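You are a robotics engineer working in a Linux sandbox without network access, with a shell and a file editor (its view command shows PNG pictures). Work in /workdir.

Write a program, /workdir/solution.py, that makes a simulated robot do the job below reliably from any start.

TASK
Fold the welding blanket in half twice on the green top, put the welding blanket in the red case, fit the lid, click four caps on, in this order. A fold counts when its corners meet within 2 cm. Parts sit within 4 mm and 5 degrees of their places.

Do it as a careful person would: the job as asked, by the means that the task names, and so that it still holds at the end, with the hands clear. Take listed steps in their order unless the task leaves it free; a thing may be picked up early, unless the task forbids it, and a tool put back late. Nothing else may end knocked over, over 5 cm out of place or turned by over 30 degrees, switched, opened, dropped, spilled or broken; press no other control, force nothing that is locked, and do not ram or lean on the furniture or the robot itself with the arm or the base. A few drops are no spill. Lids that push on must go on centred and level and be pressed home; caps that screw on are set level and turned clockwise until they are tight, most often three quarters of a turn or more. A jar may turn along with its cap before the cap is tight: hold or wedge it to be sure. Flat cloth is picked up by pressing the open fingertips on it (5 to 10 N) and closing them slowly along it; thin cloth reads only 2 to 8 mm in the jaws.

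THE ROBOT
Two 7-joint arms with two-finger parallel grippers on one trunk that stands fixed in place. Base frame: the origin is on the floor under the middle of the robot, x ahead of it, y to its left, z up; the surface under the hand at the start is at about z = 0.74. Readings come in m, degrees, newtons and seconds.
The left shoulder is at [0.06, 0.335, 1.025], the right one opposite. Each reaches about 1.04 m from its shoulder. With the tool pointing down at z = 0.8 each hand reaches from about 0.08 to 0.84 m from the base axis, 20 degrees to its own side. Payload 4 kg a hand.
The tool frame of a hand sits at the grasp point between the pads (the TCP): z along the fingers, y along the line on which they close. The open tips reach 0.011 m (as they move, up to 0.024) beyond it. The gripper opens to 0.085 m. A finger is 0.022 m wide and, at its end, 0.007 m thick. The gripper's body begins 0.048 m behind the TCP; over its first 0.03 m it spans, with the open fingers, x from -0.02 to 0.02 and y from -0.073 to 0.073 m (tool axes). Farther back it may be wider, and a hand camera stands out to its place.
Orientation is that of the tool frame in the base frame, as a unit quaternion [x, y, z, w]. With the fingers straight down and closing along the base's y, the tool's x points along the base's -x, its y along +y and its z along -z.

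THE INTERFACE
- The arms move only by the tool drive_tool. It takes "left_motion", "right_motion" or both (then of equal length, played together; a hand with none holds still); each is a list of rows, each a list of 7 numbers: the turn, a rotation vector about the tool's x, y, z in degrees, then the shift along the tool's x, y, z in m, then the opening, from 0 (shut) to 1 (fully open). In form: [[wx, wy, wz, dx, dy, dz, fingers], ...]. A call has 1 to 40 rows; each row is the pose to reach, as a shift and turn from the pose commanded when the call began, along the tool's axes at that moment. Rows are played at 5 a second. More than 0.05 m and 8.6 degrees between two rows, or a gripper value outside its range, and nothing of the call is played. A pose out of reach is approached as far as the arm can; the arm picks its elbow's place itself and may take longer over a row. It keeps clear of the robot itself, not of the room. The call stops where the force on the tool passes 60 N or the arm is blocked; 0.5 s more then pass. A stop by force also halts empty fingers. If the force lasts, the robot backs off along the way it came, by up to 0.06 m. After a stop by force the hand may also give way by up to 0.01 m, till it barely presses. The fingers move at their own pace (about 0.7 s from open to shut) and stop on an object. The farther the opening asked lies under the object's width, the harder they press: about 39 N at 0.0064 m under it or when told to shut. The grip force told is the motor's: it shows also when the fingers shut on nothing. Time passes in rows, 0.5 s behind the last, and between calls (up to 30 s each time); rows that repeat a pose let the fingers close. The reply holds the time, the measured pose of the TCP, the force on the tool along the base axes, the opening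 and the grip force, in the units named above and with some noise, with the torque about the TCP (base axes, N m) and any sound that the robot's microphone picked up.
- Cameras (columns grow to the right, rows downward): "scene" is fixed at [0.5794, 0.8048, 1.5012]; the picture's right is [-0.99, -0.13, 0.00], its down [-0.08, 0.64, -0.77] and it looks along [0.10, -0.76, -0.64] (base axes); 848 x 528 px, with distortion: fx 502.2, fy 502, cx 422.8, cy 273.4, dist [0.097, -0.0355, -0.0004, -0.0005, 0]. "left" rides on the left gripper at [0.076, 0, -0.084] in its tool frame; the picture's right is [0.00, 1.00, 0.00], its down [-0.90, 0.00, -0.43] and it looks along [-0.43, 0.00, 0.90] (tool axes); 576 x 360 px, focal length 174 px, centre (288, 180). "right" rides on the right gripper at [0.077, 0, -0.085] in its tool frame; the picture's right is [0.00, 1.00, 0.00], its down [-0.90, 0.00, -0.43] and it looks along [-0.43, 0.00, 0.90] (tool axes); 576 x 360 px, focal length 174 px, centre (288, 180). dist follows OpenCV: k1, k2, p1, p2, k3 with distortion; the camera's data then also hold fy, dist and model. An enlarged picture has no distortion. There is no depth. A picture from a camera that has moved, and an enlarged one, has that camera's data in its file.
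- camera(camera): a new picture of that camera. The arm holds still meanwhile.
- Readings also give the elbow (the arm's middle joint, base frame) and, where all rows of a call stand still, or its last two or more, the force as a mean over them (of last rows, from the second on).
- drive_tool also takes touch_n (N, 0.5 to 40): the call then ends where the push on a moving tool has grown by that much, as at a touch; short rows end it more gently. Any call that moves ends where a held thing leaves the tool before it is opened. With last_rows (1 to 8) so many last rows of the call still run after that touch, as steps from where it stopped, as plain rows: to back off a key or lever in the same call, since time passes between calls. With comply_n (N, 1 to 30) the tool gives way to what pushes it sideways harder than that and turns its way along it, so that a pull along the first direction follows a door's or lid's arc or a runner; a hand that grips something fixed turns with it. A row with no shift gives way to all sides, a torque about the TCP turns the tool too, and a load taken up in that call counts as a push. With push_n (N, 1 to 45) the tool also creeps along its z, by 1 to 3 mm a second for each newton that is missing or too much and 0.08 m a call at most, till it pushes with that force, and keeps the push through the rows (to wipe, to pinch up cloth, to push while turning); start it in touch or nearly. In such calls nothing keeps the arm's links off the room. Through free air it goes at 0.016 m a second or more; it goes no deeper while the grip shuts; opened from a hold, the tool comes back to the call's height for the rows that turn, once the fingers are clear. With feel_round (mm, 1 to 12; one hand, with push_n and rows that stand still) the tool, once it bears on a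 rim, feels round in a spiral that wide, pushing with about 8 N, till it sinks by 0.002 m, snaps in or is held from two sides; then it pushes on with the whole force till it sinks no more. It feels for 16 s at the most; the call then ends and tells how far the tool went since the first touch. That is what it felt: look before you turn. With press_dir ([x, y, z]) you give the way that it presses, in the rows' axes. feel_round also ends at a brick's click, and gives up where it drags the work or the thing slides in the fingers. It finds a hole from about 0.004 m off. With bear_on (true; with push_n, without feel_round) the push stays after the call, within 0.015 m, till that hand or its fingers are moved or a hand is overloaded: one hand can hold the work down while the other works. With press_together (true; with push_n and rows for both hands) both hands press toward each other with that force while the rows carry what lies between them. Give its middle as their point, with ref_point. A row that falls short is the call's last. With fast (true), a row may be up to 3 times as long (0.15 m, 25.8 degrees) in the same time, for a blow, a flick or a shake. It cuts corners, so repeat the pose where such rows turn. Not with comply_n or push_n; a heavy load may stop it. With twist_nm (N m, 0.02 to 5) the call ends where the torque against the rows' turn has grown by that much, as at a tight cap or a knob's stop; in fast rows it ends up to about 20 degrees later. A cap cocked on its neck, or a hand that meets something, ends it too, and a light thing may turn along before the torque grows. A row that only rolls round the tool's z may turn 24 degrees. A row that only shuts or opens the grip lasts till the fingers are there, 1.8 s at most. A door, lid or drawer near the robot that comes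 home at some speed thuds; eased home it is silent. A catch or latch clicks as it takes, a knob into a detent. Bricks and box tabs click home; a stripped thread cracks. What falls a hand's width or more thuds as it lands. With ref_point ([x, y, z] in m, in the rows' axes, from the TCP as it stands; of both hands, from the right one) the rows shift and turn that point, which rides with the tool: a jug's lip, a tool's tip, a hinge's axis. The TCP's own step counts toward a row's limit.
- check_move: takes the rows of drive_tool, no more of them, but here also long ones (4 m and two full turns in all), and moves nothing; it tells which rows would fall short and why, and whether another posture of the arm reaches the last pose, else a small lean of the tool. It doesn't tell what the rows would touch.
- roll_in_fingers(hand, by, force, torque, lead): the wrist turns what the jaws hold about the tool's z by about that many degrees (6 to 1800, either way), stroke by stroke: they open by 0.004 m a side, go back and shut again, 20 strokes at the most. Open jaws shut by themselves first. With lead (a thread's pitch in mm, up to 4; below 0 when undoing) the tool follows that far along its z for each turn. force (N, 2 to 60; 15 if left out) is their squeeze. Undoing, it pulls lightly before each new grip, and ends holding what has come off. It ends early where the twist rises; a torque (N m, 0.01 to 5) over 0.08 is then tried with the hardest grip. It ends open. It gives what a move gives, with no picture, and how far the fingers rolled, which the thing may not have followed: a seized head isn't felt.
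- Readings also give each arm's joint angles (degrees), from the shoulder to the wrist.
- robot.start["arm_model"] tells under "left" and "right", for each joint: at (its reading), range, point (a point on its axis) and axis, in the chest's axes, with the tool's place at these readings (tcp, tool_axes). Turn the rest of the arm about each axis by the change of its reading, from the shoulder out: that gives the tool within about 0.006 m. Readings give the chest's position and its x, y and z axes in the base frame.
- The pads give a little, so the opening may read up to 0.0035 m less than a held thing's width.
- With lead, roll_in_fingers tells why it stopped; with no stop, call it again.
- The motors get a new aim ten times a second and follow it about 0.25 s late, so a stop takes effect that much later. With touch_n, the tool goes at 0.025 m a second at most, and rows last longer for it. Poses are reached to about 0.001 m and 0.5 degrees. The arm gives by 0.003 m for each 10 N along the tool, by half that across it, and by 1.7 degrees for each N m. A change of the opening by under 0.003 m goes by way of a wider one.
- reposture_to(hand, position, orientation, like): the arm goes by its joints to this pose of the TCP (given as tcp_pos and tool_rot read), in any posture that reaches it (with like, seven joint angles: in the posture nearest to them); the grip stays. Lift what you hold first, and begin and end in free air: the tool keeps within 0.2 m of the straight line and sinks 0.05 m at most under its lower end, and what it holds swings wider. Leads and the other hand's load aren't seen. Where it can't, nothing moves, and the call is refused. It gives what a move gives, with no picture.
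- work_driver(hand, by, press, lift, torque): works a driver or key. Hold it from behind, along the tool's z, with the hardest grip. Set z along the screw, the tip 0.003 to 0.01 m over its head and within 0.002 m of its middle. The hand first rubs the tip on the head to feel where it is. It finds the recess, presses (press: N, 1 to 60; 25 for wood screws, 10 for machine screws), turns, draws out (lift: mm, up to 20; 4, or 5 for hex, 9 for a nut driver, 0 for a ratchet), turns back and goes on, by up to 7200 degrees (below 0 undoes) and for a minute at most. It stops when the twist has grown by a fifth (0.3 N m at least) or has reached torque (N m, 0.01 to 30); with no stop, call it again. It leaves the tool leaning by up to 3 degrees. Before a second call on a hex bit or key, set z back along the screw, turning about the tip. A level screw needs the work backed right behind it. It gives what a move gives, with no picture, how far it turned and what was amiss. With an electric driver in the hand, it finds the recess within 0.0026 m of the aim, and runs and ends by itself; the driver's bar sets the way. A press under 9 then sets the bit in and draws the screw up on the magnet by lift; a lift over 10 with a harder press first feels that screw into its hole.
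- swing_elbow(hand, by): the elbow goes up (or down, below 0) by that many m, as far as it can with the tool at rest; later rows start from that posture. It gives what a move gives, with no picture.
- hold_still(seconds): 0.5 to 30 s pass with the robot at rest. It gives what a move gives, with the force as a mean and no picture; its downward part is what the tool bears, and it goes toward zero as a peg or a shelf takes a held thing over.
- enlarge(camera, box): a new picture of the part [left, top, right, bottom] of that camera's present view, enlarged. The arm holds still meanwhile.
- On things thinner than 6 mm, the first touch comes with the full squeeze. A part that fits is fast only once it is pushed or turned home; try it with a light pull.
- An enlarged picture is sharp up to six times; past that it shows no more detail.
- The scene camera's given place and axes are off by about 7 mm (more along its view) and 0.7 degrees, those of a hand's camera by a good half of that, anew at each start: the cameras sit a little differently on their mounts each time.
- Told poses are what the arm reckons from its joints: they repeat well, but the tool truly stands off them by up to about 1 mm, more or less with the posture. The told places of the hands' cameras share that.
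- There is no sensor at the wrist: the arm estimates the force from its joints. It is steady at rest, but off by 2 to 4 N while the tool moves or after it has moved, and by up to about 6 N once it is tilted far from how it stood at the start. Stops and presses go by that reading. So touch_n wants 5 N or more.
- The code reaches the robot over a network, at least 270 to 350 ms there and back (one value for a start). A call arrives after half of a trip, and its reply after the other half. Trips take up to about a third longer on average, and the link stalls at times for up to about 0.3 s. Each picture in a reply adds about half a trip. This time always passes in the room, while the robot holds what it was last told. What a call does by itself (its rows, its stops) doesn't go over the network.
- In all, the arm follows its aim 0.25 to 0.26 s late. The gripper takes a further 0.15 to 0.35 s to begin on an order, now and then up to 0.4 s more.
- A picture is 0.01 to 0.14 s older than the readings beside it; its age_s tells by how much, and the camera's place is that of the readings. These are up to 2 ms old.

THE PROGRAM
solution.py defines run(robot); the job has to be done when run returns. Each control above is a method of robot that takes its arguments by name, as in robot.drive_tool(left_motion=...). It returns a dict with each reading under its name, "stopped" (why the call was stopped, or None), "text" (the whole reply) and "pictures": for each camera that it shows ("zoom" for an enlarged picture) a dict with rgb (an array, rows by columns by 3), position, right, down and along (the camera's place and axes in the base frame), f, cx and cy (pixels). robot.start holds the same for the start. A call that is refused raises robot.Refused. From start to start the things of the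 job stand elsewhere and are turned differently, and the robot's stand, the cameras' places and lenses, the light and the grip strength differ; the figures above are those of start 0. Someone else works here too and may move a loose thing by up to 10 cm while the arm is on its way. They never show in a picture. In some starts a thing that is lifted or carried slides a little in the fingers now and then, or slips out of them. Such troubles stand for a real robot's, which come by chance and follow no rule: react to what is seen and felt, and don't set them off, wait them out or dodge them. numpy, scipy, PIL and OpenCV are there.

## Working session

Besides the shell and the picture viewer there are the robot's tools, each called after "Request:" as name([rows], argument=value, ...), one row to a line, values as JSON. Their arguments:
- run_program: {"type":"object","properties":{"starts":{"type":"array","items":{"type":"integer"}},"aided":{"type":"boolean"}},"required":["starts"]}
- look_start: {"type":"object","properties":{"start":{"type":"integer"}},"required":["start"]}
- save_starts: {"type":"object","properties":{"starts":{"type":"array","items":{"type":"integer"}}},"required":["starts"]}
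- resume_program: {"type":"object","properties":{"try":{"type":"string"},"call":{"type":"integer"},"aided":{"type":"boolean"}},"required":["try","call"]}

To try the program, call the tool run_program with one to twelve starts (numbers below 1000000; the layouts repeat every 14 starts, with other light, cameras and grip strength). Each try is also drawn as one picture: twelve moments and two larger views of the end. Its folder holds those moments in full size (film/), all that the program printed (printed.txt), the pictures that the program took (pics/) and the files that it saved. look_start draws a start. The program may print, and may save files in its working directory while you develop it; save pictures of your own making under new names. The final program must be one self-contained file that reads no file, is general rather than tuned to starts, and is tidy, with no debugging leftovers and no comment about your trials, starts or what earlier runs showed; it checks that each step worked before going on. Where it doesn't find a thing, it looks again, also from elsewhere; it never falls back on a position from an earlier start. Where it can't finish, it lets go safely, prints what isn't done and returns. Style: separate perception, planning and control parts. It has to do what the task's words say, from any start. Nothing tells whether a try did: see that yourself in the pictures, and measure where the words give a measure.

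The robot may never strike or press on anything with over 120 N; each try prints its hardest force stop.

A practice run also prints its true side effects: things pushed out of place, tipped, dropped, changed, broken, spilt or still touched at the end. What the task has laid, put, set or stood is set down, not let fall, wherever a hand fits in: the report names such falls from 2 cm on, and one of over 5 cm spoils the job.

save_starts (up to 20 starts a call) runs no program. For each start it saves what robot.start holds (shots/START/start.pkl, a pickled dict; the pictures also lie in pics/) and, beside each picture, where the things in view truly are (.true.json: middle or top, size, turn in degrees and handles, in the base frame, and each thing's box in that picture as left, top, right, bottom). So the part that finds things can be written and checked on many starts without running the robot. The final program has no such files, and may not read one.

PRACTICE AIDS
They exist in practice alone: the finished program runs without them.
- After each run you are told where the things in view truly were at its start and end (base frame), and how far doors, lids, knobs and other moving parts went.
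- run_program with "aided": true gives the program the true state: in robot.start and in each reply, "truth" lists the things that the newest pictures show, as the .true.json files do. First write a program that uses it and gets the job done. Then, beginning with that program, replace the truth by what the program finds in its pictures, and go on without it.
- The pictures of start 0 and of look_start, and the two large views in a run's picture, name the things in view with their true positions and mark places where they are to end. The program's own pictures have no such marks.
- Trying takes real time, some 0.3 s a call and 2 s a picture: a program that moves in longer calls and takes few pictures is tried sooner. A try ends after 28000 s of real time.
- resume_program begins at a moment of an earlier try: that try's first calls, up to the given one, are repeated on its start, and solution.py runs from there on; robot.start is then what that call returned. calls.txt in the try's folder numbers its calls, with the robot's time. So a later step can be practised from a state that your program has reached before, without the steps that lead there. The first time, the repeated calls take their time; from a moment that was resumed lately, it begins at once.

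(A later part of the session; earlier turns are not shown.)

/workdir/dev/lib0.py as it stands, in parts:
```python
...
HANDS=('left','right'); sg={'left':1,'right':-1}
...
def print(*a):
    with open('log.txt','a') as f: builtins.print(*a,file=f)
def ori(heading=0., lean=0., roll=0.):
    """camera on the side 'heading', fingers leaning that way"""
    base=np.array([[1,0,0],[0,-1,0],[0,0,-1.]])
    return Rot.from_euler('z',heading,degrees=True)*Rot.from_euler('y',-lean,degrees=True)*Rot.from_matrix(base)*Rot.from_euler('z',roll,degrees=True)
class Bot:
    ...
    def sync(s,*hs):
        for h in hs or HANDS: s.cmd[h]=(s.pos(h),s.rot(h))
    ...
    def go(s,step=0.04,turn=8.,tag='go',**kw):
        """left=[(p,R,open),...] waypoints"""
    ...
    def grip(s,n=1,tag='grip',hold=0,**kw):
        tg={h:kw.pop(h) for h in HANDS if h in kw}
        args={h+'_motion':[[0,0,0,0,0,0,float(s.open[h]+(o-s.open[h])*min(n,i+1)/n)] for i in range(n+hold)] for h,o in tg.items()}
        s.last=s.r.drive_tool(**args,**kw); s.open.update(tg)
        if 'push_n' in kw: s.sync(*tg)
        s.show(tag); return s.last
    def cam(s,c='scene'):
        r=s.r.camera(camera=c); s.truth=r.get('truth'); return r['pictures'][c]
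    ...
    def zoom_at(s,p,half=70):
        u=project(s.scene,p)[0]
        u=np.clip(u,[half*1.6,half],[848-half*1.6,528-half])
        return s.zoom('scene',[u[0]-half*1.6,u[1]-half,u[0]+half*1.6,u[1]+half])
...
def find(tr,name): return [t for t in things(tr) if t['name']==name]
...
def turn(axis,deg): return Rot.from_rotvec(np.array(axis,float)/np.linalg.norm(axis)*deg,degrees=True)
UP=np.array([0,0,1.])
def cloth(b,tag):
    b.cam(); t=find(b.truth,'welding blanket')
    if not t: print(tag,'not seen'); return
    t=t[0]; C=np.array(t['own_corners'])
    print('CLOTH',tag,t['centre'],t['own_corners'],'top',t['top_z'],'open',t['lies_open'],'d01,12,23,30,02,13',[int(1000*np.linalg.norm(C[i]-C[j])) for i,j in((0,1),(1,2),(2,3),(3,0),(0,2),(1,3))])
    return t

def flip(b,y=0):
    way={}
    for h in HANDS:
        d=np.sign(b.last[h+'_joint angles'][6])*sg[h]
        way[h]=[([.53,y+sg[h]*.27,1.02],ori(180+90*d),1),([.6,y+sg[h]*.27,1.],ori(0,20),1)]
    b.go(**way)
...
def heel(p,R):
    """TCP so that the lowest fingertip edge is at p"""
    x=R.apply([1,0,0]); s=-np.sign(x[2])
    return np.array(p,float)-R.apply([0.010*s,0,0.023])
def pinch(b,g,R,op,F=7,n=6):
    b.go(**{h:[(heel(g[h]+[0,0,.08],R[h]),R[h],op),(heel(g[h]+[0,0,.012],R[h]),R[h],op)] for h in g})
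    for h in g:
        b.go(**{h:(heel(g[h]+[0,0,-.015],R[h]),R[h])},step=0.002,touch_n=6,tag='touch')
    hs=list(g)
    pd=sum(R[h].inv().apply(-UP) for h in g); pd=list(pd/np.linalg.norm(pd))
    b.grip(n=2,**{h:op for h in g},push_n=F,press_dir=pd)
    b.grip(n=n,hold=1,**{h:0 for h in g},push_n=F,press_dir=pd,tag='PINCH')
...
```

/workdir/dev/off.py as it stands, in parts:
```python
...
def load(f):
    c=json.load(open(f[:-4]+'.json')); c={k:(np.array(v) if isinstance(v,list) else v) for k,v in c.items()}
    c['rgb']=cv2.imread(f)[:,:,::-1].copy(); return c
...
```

View /workdir/pics/a.png

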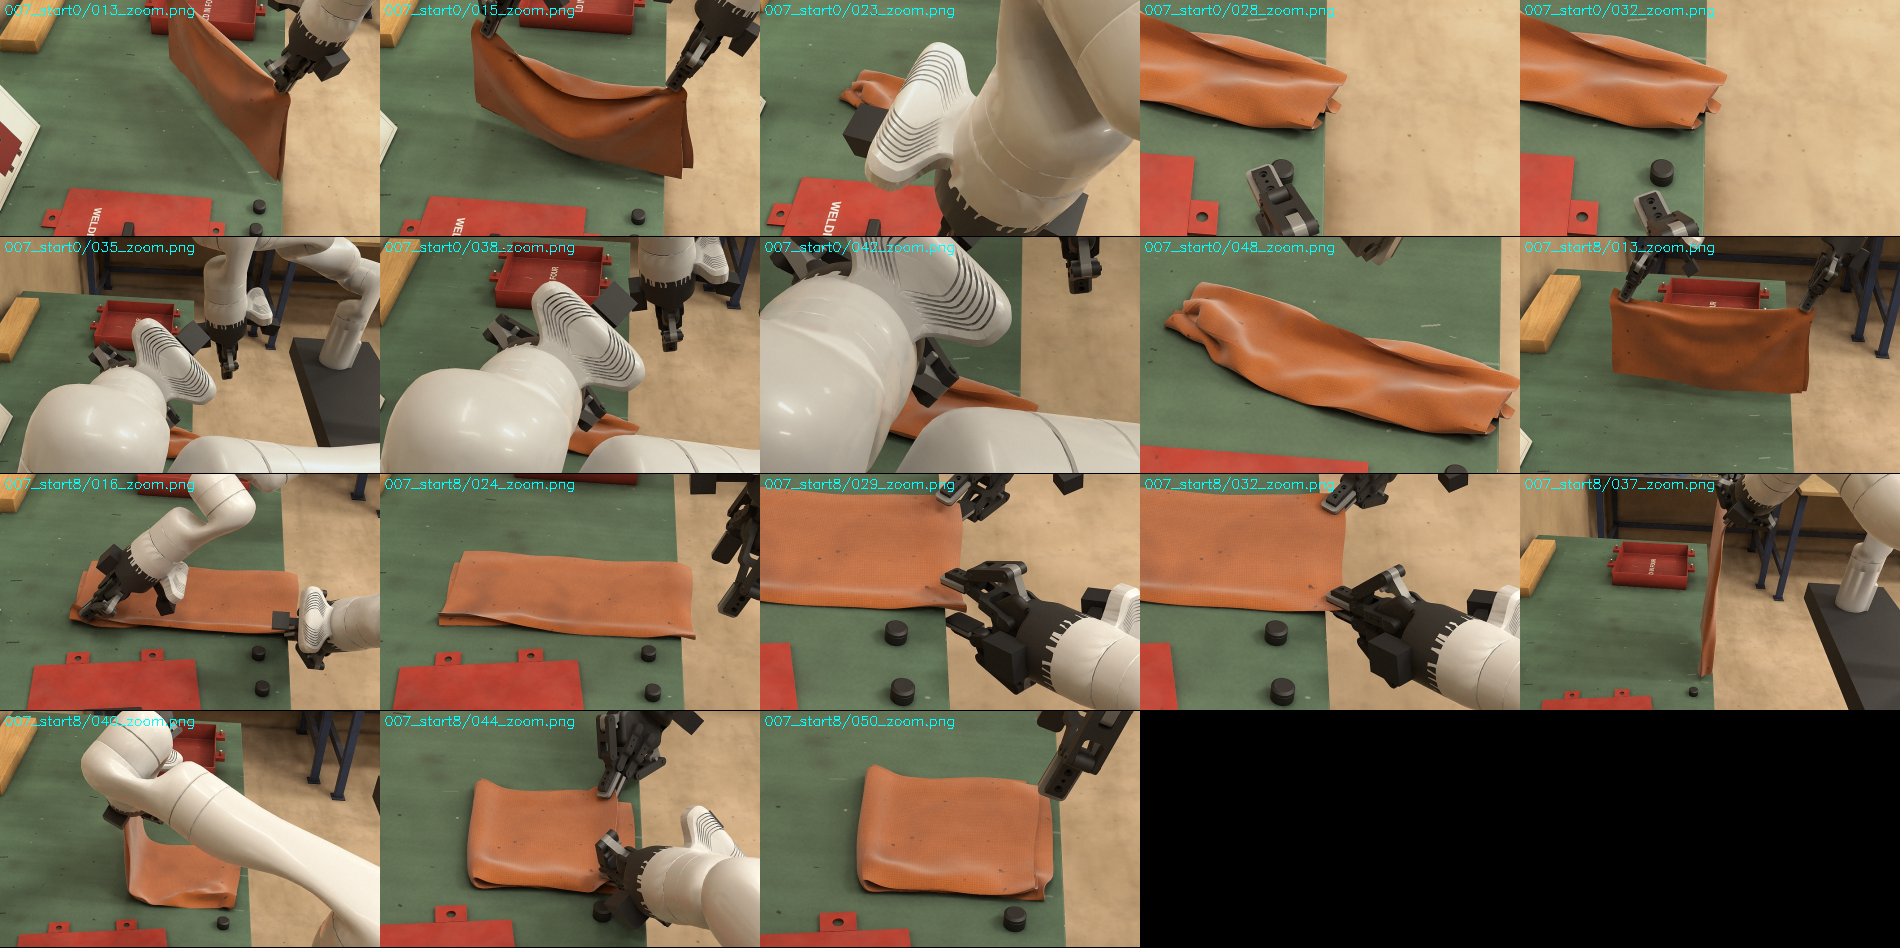

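```bash
cd /workdir && ls && ls dev runs && cat dev/lib0.py && cat dev/e6.py && nproc && free -g
```

```text
dev
pics
runs
shots
solution.py
start0
dev:
e1.py
e2.py
e3.py
e4.py
e5.py
e6.py
lg.sh
lib0.py
mont.py
off.py

runs:
002_start0
003_start0
003_start11
003_start2
004_start0
004_start10
004_start11
004_start2
004_start4
004_start8
005_start0
006_start0
006_start3
006_start8
007_start0
007_start3
007_start8
import numpy as np, cv2, time, pickle
from scipy.spatial.transform import Rotation as Rot, Slerp
np.set_printoptions(precision=4, suppress=True, linewidth=160)
HANDS=('left','right'); sg={'left':1,'right':-1}
import builtins
def print(*a):
    with open('log.txt','a') as f: builtins.print(*a,file=f)
def ori(heading=0., lean=0., roll=0.):
    """camera on the side 'heading', fingers leaning that way"""
    base=np.array([[1,0,0],[0,-1,0],[0,0,-1.]])
    return Rot.from_euler('z',heading,degrees=True)*Rot.from_euler('y',-lean,degrees=True)*Rot.from_matrix(base)*Rot.from_euler('z',roll,degrees=True)
class Bot:
    def __init__(s,robot):
        s.r=robot; s.last=robot.start; s.open={h:min(1,robot.start[h+'_gripper_width']/0.085) for h in HANDS}
        for h in HANDS:
            if robot.start[h+'_grasp_force']>5: s.open[h]=0
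        s.t0=time.time(); s.verbose=False; s.cmd={}; s.sync()
    def sync(s,*hs):
        for h in hs or HANDS: s.cmd[h]=(s.pos(h),s.rot(h))
    def pos(s,h): return np.array(s.last[h+'_tcp_pos'])
    def rot(s,h): return Rot.from_quat(s.last[h+'_tool_rot'])
    def tip(s,h,d=0.024): return s.pos(h)+s.rot(h).apply([0,0,d])
    def show(s,tag):
        L=s.last
        print(f"[{tag}] t={L['time']} real={time.time()-s.t0:.0f} stop={str(L['stopped'])[:70]} {[l for l in L['text'].splitlines() if not l.startswith(('left_','right_','chest','time','left joints','right joints','stopped'))]}")
        print('   ',*[f"{h[0]} tip {s.tip(h)} F{L[h+'_ft_force']} w {L[h+'_gripper_width']} {L[h+'_grasp_force']} j4 {L[h+'_joint angles'][3]} |" for h in HANDS])
        if s.verbose: print(L['text'], list(L.keys()), list(L.get('pictures',{}).keys()))
    def rows(s,paths,**kw):
        """paths: hand -> list of (p,R,open)"""
        n=len(next(iter(paths.values())))
        ref=s.cmd
        for i in range(0,n,40):
            args={}
            for h,pl in paths.items():
                p0,R0=ref[h]
                args[h+'_motion']=[[*map(float,(R0.inv()*R).as_rotvec(degrees=True)),*map(float,R0.inv().apply(p-p0)),float(o)] for p,R,o in pl[i:i+40]]
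                ref[h]=pl[i:i+40][-1][:2]; s.open[h]=pl[i:i+40][-1][2]
            s.last=s.r.drive_tool(**args,**kw)
            if s.last['stopped'] or 'push_n' in kw: s.sync(*paths)
            if s.last['stopped']: break
        return s.last
    def go(s,step=0.04,turn=8.,tag='go',**kw):
        """left=[(p,R,open),...] waypoints"""
        way={h:kw.pop(h) for h in HANDS if h in kw}
        way={h:(w if isinstance(w,list) else [w]) for h,w in way.items()}
        cur={h:(*s.cmd[h],s.open[h]) for h in way}
        paths={h:[] for h in way}
        for k in range(len(next(iter(way.values())))):
            tg={}
            for h in way:
                w=list(way[h][k])+[None]*3
                tg[h]=(cur[h][0] if w[0] is None else np.array(w[0],float),cur[h][1] if w[1] is None else w[1],cur[h][2] if w[2] is None else w[2])
            n=max(1,*[int(np.ceil(max(np.linalg.norm(tg[h][0]-cur[h][0])/step,np.degrees((cur[h][1].inv()*tg[h][1]).magnitude())/turn))) for h in way])
            for h in way:
                rv=(cur[h][1].inv()*tg[h][1]).as_rotvec()
                for i in range(1,n+1):
                    f=i/n
                    paths[h].append((cur[h][0]+f*(tg[h][0]-cur[h][0]),cur[h][1]*Rot.from_rotvec(f*rv),cur[h][2]+f*(tg[h][2]-cur[h][2])))
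            cur=tg
        s.rows(paths,**kw); s.show(tag); return s.last
    def grip(s,n=1,tag='grip',hold=0,**kw):
        tg={h:kw.pop(h) for h in HANDS if h in kw}
        args={h+'_motion':[[0,0,0,0,0,0,float(s.open[h]+(o-s.open[h])*min(n,i+1)/n)] for i in range(n+hold)] for h,o in tg.items()}
        s.last=s.r.drive_tool(**args,**kw); s.open.update(tg)
        if 'push_n' in kw: s.sync(*tg)
        s.show(tag); return s.last
    def cam(s,c='scene'):
        r=s.r.camera(camera=c); s.truth=r.get('truth'); return r['pictures'][c]
    def zoom(s,c,box):
        r=s.r.enlarge(camera=c,box=[int(b) for b in box]); return r['pictures']['zoom']
    def zoom_at(s,p,half=70):
        u=project(s.scene,p)[0]
        u=np.clip(u,[half*1.6,half],[848-half*1.6,528-half])
        return s.zoom('scene',[u[0]-half*1.6,u[1]-half,u[0]+half*1.6,u[1]+half])
def things(tr):
    return tr['things'] if isinstance(tr,dict) and 'things' in tr else tr
def find(tr,name): return [t for t in things(tr) if t['name']==name]
def project(c,P):
    P=np.atleast_2d(P)-c['position']
    z=P@c['along']; x=P@c['right']/z; y=P@c['down']/z
    if c.get('dist') is not None:
        k1,k2,p1,p2,k3=c['dist']; r=x*x+y*y; g=1+k1*r+k2*r*r+k3*r**3
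        x,y=x*g+2*p1*x*y+p2*(r+2*x*x),y*g+p1*(r+2*y*y)+2*p2*x*y
    return np.stack([c['f']*x+c['cx'],c.get('fy',c['f'])*y+c['cy']],-1)

def tcp(tip,R,d=0.023): return np.array(tip,float)-R.apply([0,0,d])
def turn(axis,deg): return Rot.from_rotvec(np.array(axis,float)/np.linalg.norm(axis)*deg,degrees=True)
UP=np.array([0,0,1.])
def cloth(b,tag):
    b.cam(); t=find(b.truth,'welding blanket')
    if not t: print(tag,'not seen'); return
    t=t[0]; C=np.array(t['own_corners'])
    print('CLOTH',tag,t['centre'],t['own_corners'],'top',t['top_z'],'open',t['lies_open'],'d01,12,23,30,02,13',[int(1000*np.linalg.norm(C[i]-C[j])) for i,j in((0,1),(1,2),(2,3),(3,0),(0,2),(1,3))])
    return t

def flip(b,y=0):
    way={}
    for h in HANDS:
        d=np.sign(b.last[h+'_joint angles'][6])*sg[h]
        way[h]=[([.53,y+sg[h]*.27,1.02],ori(180+90*d),1),([.6,y+sg[h]*.27,1.],ori(0,20),1)]
    b.go(**way)
def squeeze(b,hs,**kw):
    for k in range(3):
        weak=[h for h in hs if b.last[h+'_grasp_force']<18]
        if not weak: return
        b.grip(n=1,hold=1,tag='resq',**{h:0.012 for h in weak})
        b.grip(n=1,hold=1,tag='resq0',**{h:0 for h in weak})
def heel(p,R):
    """TCP so that the lowest fingertip edge is at p"""
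    x=R.apply([1,0,0]); s=-np.sign(x[2])
    return np.array(p,float)-R.apply([0.010*s,0,0.023])
def pinch(b,g,R,op,F=7,n=6):
    b.go(**{h:[(heel(g[h]+[0,0,.08],R[h]),R[h],op),(heel(g[h]+[0,0,.012],R[h]),R[h],op)] for h in g})
    for h in g:
        b.go(**{h:(heel(g[h]+[0,0,-.015],R[h]),R[h])},step=0.002,touch_n=6,tag='touch')
    hs=list(g)
    pd=sum(R[h].inv().apply(-UP) for h in g); pd=list(pd/np.linalg.norm(pd))
    b.grip(n=2,**{h:op for h in g},push_n=F,press_dir=pd)
    b.grip(n=n,hold=1,**{h:0 for h in g},push_n=F,press_dir=pd,tag='PINCH')
def fold1(b,T,op=.42,n=6,lean=20):
    C=np.array(T['own_corners']); c=np.array(T['centre'])
    v=C[0]+C[3]-C[1]-C[2]; v[2]=0; v/=np.linalg.norm(v); yaw=np.degrees(np.arctan2(-v[0],v[1]))
    half=.183; c[0]-=.002
    R={h:ori(yaw-90*sg[h],lean) for h in HANDS}
    g={h:c+sg[h]*half*v for h in HANDS}
    pinch(b,g,R,op,n=n)
    def pose(h,x,z,a,yw=0):
        Rk=turn([0,-1,0],a)*ori(-90*sg[h],lean)
        return (heel([x,c[1]+sg[h]*half,0.741+z],Rk),Rk)
    b.go(**{h:[(heel(g[h]+[0,0,.05],R[h]),R[h]),pose(h,c[0]-.01,.14,7),pose(h,c[0]-.03,.23,12),pose(h,.52,.23,5)] for h in HANDS},step=0.02)
    b.sync(); cloth(b,'hang')
    b.go(**{h:[pose(h,.525,.20,0),pose(h,.56,.16,0),pose(h,.62,.105,-5),pose(h,.68,.05,-8),pose(h,.725,.01,-7)] for h in HANDS},step=0.02)
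    b.grip(n=1,hold=1,left=0.3,right=0.3)
    b.go(**{h:[pose(h,.755,.012,-2),pose(h,.765,.03,2),pose(h,.74,.1,8),([.6,c[1]+sg[h]*.25,1.],ori(0,20),1)] for h in HANDS},step=0.025)
    T=cloth(b,'fold1'); b.zoom_at(T['centre'],90); b.cam('left')
    return T
def fold1r(b,T,far,way,op=.42,n=6):
    near='left' if far=='right' else 'right'
    C=np.array(T['own_corners']); c=np.array(T['centre'])
    v=C[0]+C[3]-C[1]-C[2]; v[2]=0; v/=np.linalg.norm(v); yaw=np.degrees(np.arctan2(-v[0],v[1]))
    half=.174
    lean={far:3,near:22}
    R={h:ori(yaw-90*sg[h],lean[h]) for h in HANDS}
    g={h:c+sg[h]*(half+.01)*v for h in HANDS}
    pinch(b,g,R,op,n=n)
    def pose(h,m,z,yw,tilt=0,ln=None):
        Y=turn(UP,yw)
        Rk=Y*turn([0,-1,0],tilt)*ori(-90*sg[h],lean[h] if ln is None or h==near else ln)
        return (tcp(np.array([m[0],m[1],0.741+z])+Y.apply([0,sg[h]*half,0]),Rk),Rk)
    s=-sg[far]; Y=90*s
    d=way*sg[far]   # direction of laying in y
    y1=d*0.09; y0=y1-d*.2; xm=.685
    tl=-d*s
    b.go(**{h:[pose(h,c-[.005,0,0],.05,yaw,3),pose(h,c-[.02,0,0],.14,yaw,8),pose(h,c-[.05,0,0],.23,yaw,10),pose(h,[.64,(c[1]+y0)/2],.23,Y/2,0,-8),pose(h,[xm,y0],.23,Y,tl*12*way,-30)] for h in HANDS},step=0.02,turn=5)
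    b.sync(); cloth(b,'hang'); b.zoom_at([xm,y0,.85],110)
    if way>0: tf,tn,lf=[15,20,28,36,42],[10,10,15,18,20],[-30,-28,-25,-23,-22]
    else: tf,tn,lf=[-10,-8,-5,0,0],[0,10,22,35,42],[-28,-28,-32,-37,-42]
    ys=[0.003,.035,.095,.155,.2]; zs=[.2,.16,.105,.052,.016]
    b.go(**{h:[pose(h,[xm,y0+d*ys[k]],zs[k],Y,tl*(tf if h==far else tn)[k],lf[k]) for k in range(5)] for h in HANDS},step=0.02)
    b.zoom_at([xm,0,.75],100)
    b.grip(n=1,hold=1,left=0.25,right=0.25)
    b.go(**{h:[pose(h,[xm,y1+d*dy],z,Y,tl*(tf if h==far else tn)[-1],lf[-1]-3) for dy,z in((.025,.035),(.04,.09))] for h in HANDS},step=0.02)
    b.go(**{near:([.5,sg[near]*.27,1.],ori(0,20),1)}); b.go(**{far:([.55,sg[far]*.15,1.],ori(0,20),1)})
    T=cloth(b,'fold1'); b.zoom_at(T['centre'],90); b.cam(far)
    return T
def tool(heading,lean,h):
    """closing axis upright, camera toward the robot"""
    return ori(heading,lean,90*sg[h])
def fold2(b,T):
    C=np.array(T['own_corners']); c=np.array(T['centre']); O=np.array(T['corners'])
    print('outline',O.tolist())
    N=O[O[:,0]<c[0]]; ys={'left':N[:,1].max(),'right':N[:,1].min()}
    g={h:np.array([.503,ys[h]-sg[h]*.026,.741]) for h in HANDS}
    R={h:tool(-50*sg[h],72,h) for h in HANDS}
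    print('cam side',[R[h].apply([1,0,0]) for h in HANDS])
    op=.5
    def low(h,p,o):  # keep the lower fingertip's x while opening
        y=R[h].apply([0,1,0]); y*=np.sign(y[2]); sh=y*o*.0425; sh[2]=0
        return tcp(p+sh,R[h])
    b.go(**{h:[(tcp(g[h]+[-.01,sg[h]*.08,.12],tool(-50*sg[h],50,h)),tool(-50*sg[h],50,h),op),(low(h,g[h]+[-.008,sg[h]*.06,0],op),R[h],op)] for h in HANDS})
    b.go(**{h:[(low(h,g[h]+[0,sg[h]*.04,0],op),R[h],op),(low(h,g[h],op),R[h],op)] for h in HANDS},step=.015)
    b.zoom_at(g['left'],60); b.cam('left')
    b.go(**{h:[(low(h,g[h],o),R[h],o) for o in(.4,.3,.2,.1,0,0,0)] for h in HANDS},tag='PINCH')
    b.zoom_at(g['left'],60)
    def pose(h,x,z,a):
        Rk=turn([0,1,0],a)*R[h]
        return (tcp([x,g[h][1],.741+z],Rk),Rk)
    x0=.54
    b.go(**{h:[pose(h,.503,.05,15),pose(h,.52,.2,40),pose(h,.54,.42,45),pose(h,x0-.015,.41,45)] for h in HANDS},step=.025)
    cloth(b,'hang2'); b.zoom_at([.53,0,.95],150)
    b.go(**{h:[pose(h,x0-.01,.385,50),pose(h,x0+.03,.345,55),pose(h,x0+.12,.26,55),pose(h,x0+.19,.2,55)] for h in HANDS},step=.02)
    T=cloth(b,'half'); b.zoom_at([.63,0,.85],110); b.cam('left')
    C=np.array(T['own_corners']); lowc=C[np.argsort(C[:,2])[:2]].mean(0); hi=C[np.argsort(C[:,2])[2:]].mean(0)
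    x1=lowc[0]+.018
    for h in HANDS: g[h][1]+=lowc[1]-hi[1]
    b.go(**{h:[pose(h,x1+.13,.15,50),pose(h,x1+.07,.095,42),pose(h,x1+.02,.045,35),pose(h,x1,.016,33)] for h in HANDS},step=.02)
    cloth(b,'laid2'); b.zoom_at([.6,0,.75],70)
    b.grip(n=1,hold=1,left=0.15,right=0.15)
    b.go(**{h:[(b.cmd[h][0]+b.cmd[h][1].apply([0,0,-.04]),),(b.cmd[h][0]+b.cmd[h][1].apply([0,0,-.05])+[0,0,.08],)] for h in HANDS},step=.015)
    b.go(**{h:([.55,sg[h]*.2,1.],ori(0,20),1) for h in HANDS})
    T=cloth(b,'fold2'); b.zoom_at(T['centre'],60); b.cam('right')
def run(robot):
    b=Bot(robot); b.scene=robot.start['pictures']['scene']
    T=find(robot.start['truth'],'welding blanket')[0]
    flip(b,T['centre'][1])
    far,way={0.734:('right',1),0.738:('right',-1),0.76:('left',1)}[T['centre'][0]]
    T=fold1r(b,T,far,way)
    fold2(b,T)
2
               total        used        free      shared  buff/cache   available
Mem:               3           0           3           0           0           3
Swap:              0           0           0
```

View /workdir/start0/pics/000_scene.png

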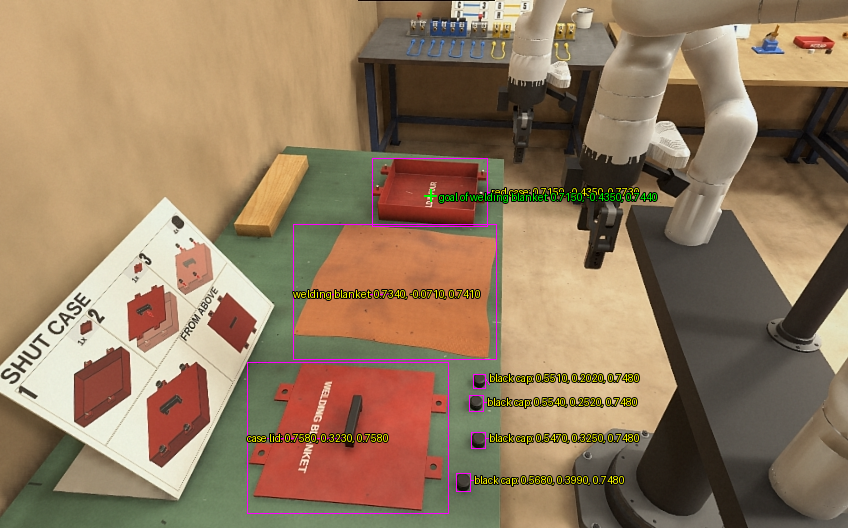

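```bash
cd /workdir && grep -h -i "reach" runs/00*/log.txt | cut -c1-600 | head -8; cat dev/lg.sh; cat dev/off.py; cat dev/mont.py; python3 - <<'E'
import json
for n in range(14):
    t=json.load(open(f'/workdir/shots/{n}/pics/'+[f for f in __import__('os').listdir(f'/workdir/shots/{n}/pics') if 'scene' in f and 'true' in f][0]))
    t=t['things'] if isinstance(t,dict) else t
    s=f'{n}: '
    for o in t:
        c=o.get('centre') or o.get('top') or o.get('middle')
        s+=f"{o['name'].split()[-1]} {c[0]:.3f},{c[1]:.3f}"+(f" y{o.get('yaw',o.get('turn'))}" if 'cap' not in o['name'] else '')+' | '
    print(s)
print(t)
E
```

```text
[go] t=23.1 real=28 stop=None ['right hand out of reach, approached as far as the arm can: row 5 (row 5: joint 4 at its end (1 is at the shoulder); short by 0.01 m and 0.0 degrees)']
[go] t=48.4 real=4 stop=None ['left hand out of reach, approached as far as the arm can: row 14 (row 14: joint 4 at its end (1 is at the shoulder); short by 0.018 m and 6.0 degrees)']
[go] t=74.8 real=152 stop=None ['left hand out of reach, approached as far as the arm can: row 11 (row 11: the arm would meet the other arm; short by 0.011 m and 1.0 degrees)']
[go] t=26.2 real=39 stop=None ['right hand out of reach, approached as far as the arm can: row 22 (row 22: joint 4 at its end (1 is at the shoulder); short by 0.018 m and 5.0 degrees)']
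[go] t=31.2 real=54 stop=None ['right hand out of reach, approached as far as the arm can: row 9 (row 9: joint 4 at its end (1 is at the shoulder); short by 0.012 m and 2.0 degrees)']
[go] t=35.7 real=63 stop=None ['right hand out of reach, approached as far as the arm can: row 4 (row 4: joint 4 at its end (1 is at the shoulder); short by 0.011 m and 0.0 degrees)']
[go] t=43.0 real=67 stop=None ['right hand out of reach, approached as far as the arm can: row 10 (row 10: joint 4 at its end (1 is at the shoulder); short by 0.008 m and 4.0 degrees)']
[go] t=61.4 real=83 stop=None ['right hand out of reach, approached as far as the arm can: row 15 (row 15: joint 6 at its end (1 is at the shoulder); short by 0.008 m and 0.0 degrees)']
#!/bin/bash
# compact log view
python3 - "$@" <<'PY'
import sys,re
for d in sys.argv[1:]:
    print('==',d)
    t=open(d+'/log.txt').read().replace('\n    l tip',' l').replace('stop=None []','').replace('stopped in ','').replace('r tip','r')
    t=re.sub(r' j4 [0-9.]+','',t); t=re.sub(r': the force on the tool[^\[]*\[\]','',t); t=re.sub(r' real=\d+','',t); t=re.sub(r' +',' ',t)
    print(t)
PY
import json,cv2,numpy as np
np.set_printoptions(precision=4, suppress=True, linewidth=160)
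def load(f):
    c=json.load(open(f[:-4]+'.json')); c={k:(np.array(v) if isinstance(v,list) else v) for k,v in c.items()}
    c['rgb']=cv2.imread(f)[:,:,::-1].copy(); return c
def project(c,P):
    P=np.asarray(P,float)-c['position']
    z=P@c['along']; x=P@c['right']/z; y=P@c['down']/z
    if c.get('dist') is not None:
        k1,k2,p1,p2,k3=c['dist']; r=x*x+y*y; g=1+k1*r+k2*r*r+k3*r**3
        x,y=x*g+2*p1*x*y+p2*(r+2*x*x),y*g+p1*(r+2*y*y)+2*p2*x*y
    return np.stack([c['f']*x+c['cx'],c.get('fy',c['f'])*y+c['cy']],-1)
def ortho(c,x0,x1,y0,y1,z,s=0.001):
    X,Y=np.meshgrid(np.arange(x1,x0,-s),np.arange(y1,y0,-s),indexing='ij')
    u=project(c,np.stack([X,Y,X*0+z],-1)).astype(np.float32)-.5
    return cv2.remap(c['rgb'],u[...,0],u[...,1],cv2.INTER_CUBIC),X,Y
import sys,cv2,numpy as np
out,cols,w=sys.argv[1],int(sys.argv[2]),int(sys.argv[3])
ims=[]
for f in sys.argv[4:]:
    im=cv2.imread(f); h=int(w*0.625); s=min(w/im.shape[1],h/im.shape[0])
    im=cv2.resize(im,None,fx=s,fy=s,interpolation=cv2.INTER_AREA if s<1 else cv2.INTER_CUBIC)[:h,:w]
    c=np.zeros((h,w,3),np.uint8); c[:im.shape[0],:im.shape[1]]=im
    cv2.putText(c,'/'.join(f.replace('/pics','').split('/')[-2:]),(4,14),0,0.45,(255,255,0),1); ims.append(c)
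while len(ims)%cols: ims.append(ims[0]*0)
cv2.imwrite(out,np.vstack([np.hstack(ims[i:i+cols]) for i in range(0,len(ims),cols)]))
0: blanket 0.734,-0.071 yNone | top 0.870,-0.050 y-90.0 | case 0.715,-0.435 y-90.0 | lid 0.758,0.323 y92.0 | cap 0.551,0.202 | cap 0.547,0.325 | cap 0.554,0.252 | cap 0.568,0.399 | case 0.715,-0.435 y-90.0 | 
1: blanket 0.775,0.091 yNone | top 0.870,0.100 y-90.0 | case 0.715,-0.285 y-90.0 | lid 0.760,0.515 y0.0 | cap 0.538,0.430 | cap 0.583,0.421 | cap 0.583,0.555 | cap 0.547,0.373 | 
2: blanket 0.723,-0.067 yNone | top 0.870,-0.050 y-90.0 | case 0.715,-0.435 y-90.0 | lid 0.760,0.354 y-6.0 | cap 0.563,0.335 | cap 0.553,0.262 | cap 0.534,0.177 | cap 0.559,0.464 | case 0.715,-0.435 y-90.0 | 
3: blanket 0.760,0.000 yNone | top 0.870,0.000 y-90.0 | case 0.715,-0.385 y-90.0 | lid 0.761,0.382 y-86.0 | cap 0.566,0.231 | cap 0.544,0.284 | cap 0.531,0.501 | cap 0.568,0.396 | case 0.715,-0.385 y-90.0 | 
4: blanket 0.741,-0.014 yNone | top 0.870,0.000 y-90.0 | case 0.715,-0.385 y-90.0 | lid 0.771,0.431 y-90.0 | cap 0.571,0.295 | cap 0.680,0.226 | cap 0.583,0.382 | cap 0.738,0.247 | case 0.715,-0.385 y-90.0 | 
5: blanket 0.757,-0.017 yNone | top 0.870,0.000 y-90.0 | case 0.715,-0.385 y-90.0 | lid 0.757,0.378 y-174.0 | cap 0.553,0.280 | cap 0.581,0.429 | cap 0.579,0.328 | cap 0.587,0.487 | 
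6: blanket 0.774,-0.010 yNone | top 0.870,0.000 y-90.0 | case 0.715,-0.385 y-90.0 | lid 0.767,0.382 y8.0 | cap 0.561,0.417 | cap 0.552,0.225 | cap 0.580,0.365 | cap 0.543,0.318 | case 0.715,-0.385 y-90.0 | 
7: blanket 0.776,0.008 yNone | top 0.870,0.000 y-90.0 | case 0.715,-0.385 y-90.0 | lid 0.778,0.442 y169.0 | cap 0.568,0.316 | cap 0.572,0.364 | cap 0.613,0.228 | cap 0.558,0.452 | case 0.715,-0.385 y-90.0 | 
8: blanket 0.738,-0.114 yNone | top 0.870,-0.100 y-90.0 | case 0.715,-0.485 y-90.0 | lid 0.765,0.308 y-170.0 | cap 0.560,0.137 | cap 0.554,0.212 | cap 0.578,0.337 | cap 0.541,0.418 | case 0.715,-0.485 y-90.0 | 
9: blanket 0.760,0.050 yNone | top 0.870,0.050 y-90.0 | case 0.715,-0.335 y-90.0 | lid 0.777,0.445 y-91.0 | cap 0.696,0.638 | cap 0.588,0.351 | cap 0.525,0.150 | cap 0.567,0.479 | case 0.715,-0.335 y-90.0 | 
10: blanket 0.722,-0.131 yNone | top 0.870,-0.100 y-90.0 | case 0.715,-0.485 y-90.0 | lid 0.783,0.316 y90.0 | cap 0.542,0.365 | cap 0.550,0.167 | cap 0.558,0.430 | cap 0.642,0.144 | 
11: blanket 0.737,-0.022 yNone | top 0.870,0.000 y-90.0 | case 0.715,-0.385 y-90.0 | lid 0.736,0.461 y-1.0 | cap 0.765,0.249 | cap 0.575,0.284 | cap 0.572,0.336 | cap 0.567,0.424 | case 0.715,-0.385 y-90.0 | 
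12: blanket 0.767,-0.128 yNone | top 0.870,-0.100 y-90.0 | case 0.715,-0.485 y-90.0 | lid 0.774,0.300 y-90.0 | cap 0.547,0.131 | cap 0.671,0.117 | cap 0.567,0.279 | cap 0.585,0.427 | 
13: blanket 0.742,-0.121 yNone | top 0.870,-0.100 y-90.0 | case 0.715,-0.485 y-90.0 | lid 0.720,0.346 y8.0 | cap 0.623,0.122 | cap 0.535,0.306 | cap 0.528,0.441 | cap 0.702,0.142 | 
[{'name': 'welding blanket', 'centre': [0.742, -0.121, 0.741], 'corners': [[0.919, 0.095, 0.741], [0.523, 0.068, 0.741], [0.557, -0.332, 0.741], [0.954, -0.304, 0.741]], 'top_z': 0.741, 'own_corners': [[0.523, 0.068, 0.741], [0.557, -0.332, 0.741], [0.954, -0.304, 0.741], [0.919, 0.095, 0.741]], 'lies_open': 1.0, 'box': [334, 195, 497, 319]}, {'name': 'green top', 'top': [0.87, -0.1, 0.74], 'size': [1.29, 0.71], 'yaw': -90.0}, {'name': 'blanket case', 'top': [0.715, -0.485, 0.744], 'size': [0.25, 0.25], 'yaw': -90.0}, {'name': 'case lid', 'centre': [0.72, 0.346, 0.758], 'size': [0.256, 0.308, 0.036], 'yaw': 8.0, 'tilt': 0, 'foot_top_z': [0.74, 0.776], 'handles': [[0.72, 0.346, 0.767]], 'box': [294, 336, 443, 487]}, {'name': 'black cap', 'centre': [0.623, 0.122, 0.748], 'size': [0.022, 0.022, 0.016], 'yaw': -41.0, 'tilt': 0, 'foot_top_z': [0.74, 0.756], 'box': [441, 320, 450, 331]}, {'name': 'black cap', 'centre': [0.535, 0.306, 0.748], 'size': [0.022, 0.022, 0.016], 'yaw': 129.0, 'tilt': 0, 'foot_top_z': [0.74, 0.756], 'box': [460, 399, 471, 412]}, {'name': 'black cap', 'centre': [0.528, 0.441, 0.748], 'size': [0.022, 0.022, 0.016], 'yaw': -36.0, 'tilt': 0, 'foot_top_z': [0.74, 0.756], 'box': [448, 466, 460, 481]}, {'name': 'black cap', 'centre': [0.702, 0.142, 0.748], 'size': [0.022, 0.022, 0.016], 'yaw': -118.0, 'tilt': 0, 'foot_top_z': [0.74, 0.756], 'box': [407, 319, 415, 330]}]
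```

```bash
cd /workdir && python3 - <<'E'
s=open('dev/lib0.py').read()
s=s.replace("""            if s.last['stopped'] or 'push_n' in kw: s.sync(*paths)
            if s.last['stopped']: break""","""            short='out of reach' in s.last['text']
            if s.last['stopped'] or short or 'push_n' in kw: s.sync(*paths)
            if s.last['stopped'] or short: break""")
open('dev/lib0.py','w').write(s)
E
cat > dev/e7.py <<'E'
def frame(T):
    C=np.array(T['own_corners']); c=C.mean(0)
    v=C[0]+C[3]-C[1]-C[2]; v[2]=0; v/=np.linalg.norm(v)
    u=C[2]+C[3]-C[0]-C[1]; u[2]=0; u/=np.linalg.norm(u)
    yv=np.degrees(np.arctan2(-v[0],v[1])); yu=np.degrees(np.arctan2(u[1],u[0]))
    return c,(yv+yu)/2
def preslide(b,T,yc):
    c,yaw=frame(T)
    loc={h:np.array([-.15,sg[h]*.13,0]) for h in HANDS}
    R=ori(0,10)
    g={h:c+turn(UP,yaw).apply(loc[h]) for h in HANDS}
    b.go(**{h:[(heel(g[h]+[0,0,.08],R),R,0),(heel(g[h]+[0,0,.012],R),R,0)] for h in g})
    z={}
    for h in g:
        b.go(**{h:(heel(g[h]+[0,0,-.015],R),R)},step=0.002,touch_n=6,tag='touch')
    c1=np.array([.688,yc,.741])
    b.go(**{h:(b.cmd[h][0]+(c1+loc[h]-g[h]),R) for h in g},step=.008,push_n=6,press_dir=list(R.inv().apply(-UP)),tag='slide')
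    b.go(**{h:(b.cmd[h][0]+[0,0,.1],R) for h in g},step=.02)
    T=cloth(b,'slid'); b.zoom_at(T['centre'],100)
    return T
def fold1x(b,T,op=.42,lf=35,ln=25):
    c,yaw=frame(T)
    lean={'right':lf,'left':ln}; off={'right':.160,'left':-.163}
    R={h:ori(yaw,lean[h]) for h in HANDS}
    g={h:c+turn(UP,yaw).apply([off[h],0,0]) for h in HANDS}
    for h in g: g[h][2]=.741
    b.go(right=(heel(g['right']+[0,0,.08],R['right']),R['right'],op))
    pinch(b,g,R,op)
    print('J',b.last['left_joint angles'],b.last['right_joint angles'],b.last['left_elbow'],b.last['right_elbow'])
    b.zoom_at(c,100)
    def pose(h,y,z,tilt=0,yw=0):
        Rk=turn([1,0,0],-tilt)*ori(yw,lean[h])
        return (heel(np.array([.688,y,.741+z])+turn(UP,yw).apply([off[h],0,0]),Rk),Rk)
    y0=max(-.2,c[1]-.2); y1=y0+.2
    b.go(**{h:[pose(h,c[1],.05,0,yaw),pose(h,c[1]-.02,.14,-7,yaw),pose(h,c[1]-.06,.23,-10*(h=='right')),pose(h,y0,.23,0)] for h in HANDS},step=0.02,turn=5)
    cloth(b,'hang'); b.zoom_at([.688,y0,.85],110); b.cam('left'); b.cam('right')
    ys=[0.003,.035,.095,.155,.2]; zs=[.2,.16,.105,.052,.012]
    tl={'right':[0,0,0,0,0],'left':[0,0,0,0,0]}
    b.go(**{h:[pose(h,y0+ys[k],zs[k],tl[h][k]) for k in range(5)] for h in HANDS},step=0.02)
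    b.zoom_at([.688,0,.75],100)
    b.grip(n=1,hold=1,left=0.3,right=0.3)
    b.go(**{h:[pose(h,y1+dy,z,t*(h=='right')) for dy,z,t in((.025,.014,-4),(.03,.035,-8),(.02,.09,-10))] for h in HANDS},step=0.02)
    b.go(left=([.56,y0+.2,.93],ori(0,20),1),right=([.8,y0,.93],ori(0,25),1))
    T=cloth(b,'fold1'); b.zoom_at(T['centre'],90); b.cam('right'); b.cam('left')
    return T
def run(robot):
    b=Bot(robot); b.scene=robot.start['pictures']['scene']
    T=find(robot.start['truth'],'welding blanket')[0]
    flip(b,T['centre'][1])
    yt=find(robot.start['truth'],'green top')[0]['top'][1]
    T=preslide(b,T,np.clip(0,yt-.035,yt+.0))
    T=fold1x(b,T)
E
cat dev/lib0.py dev/e7.py > solution.py
```

```text
(no output)
```

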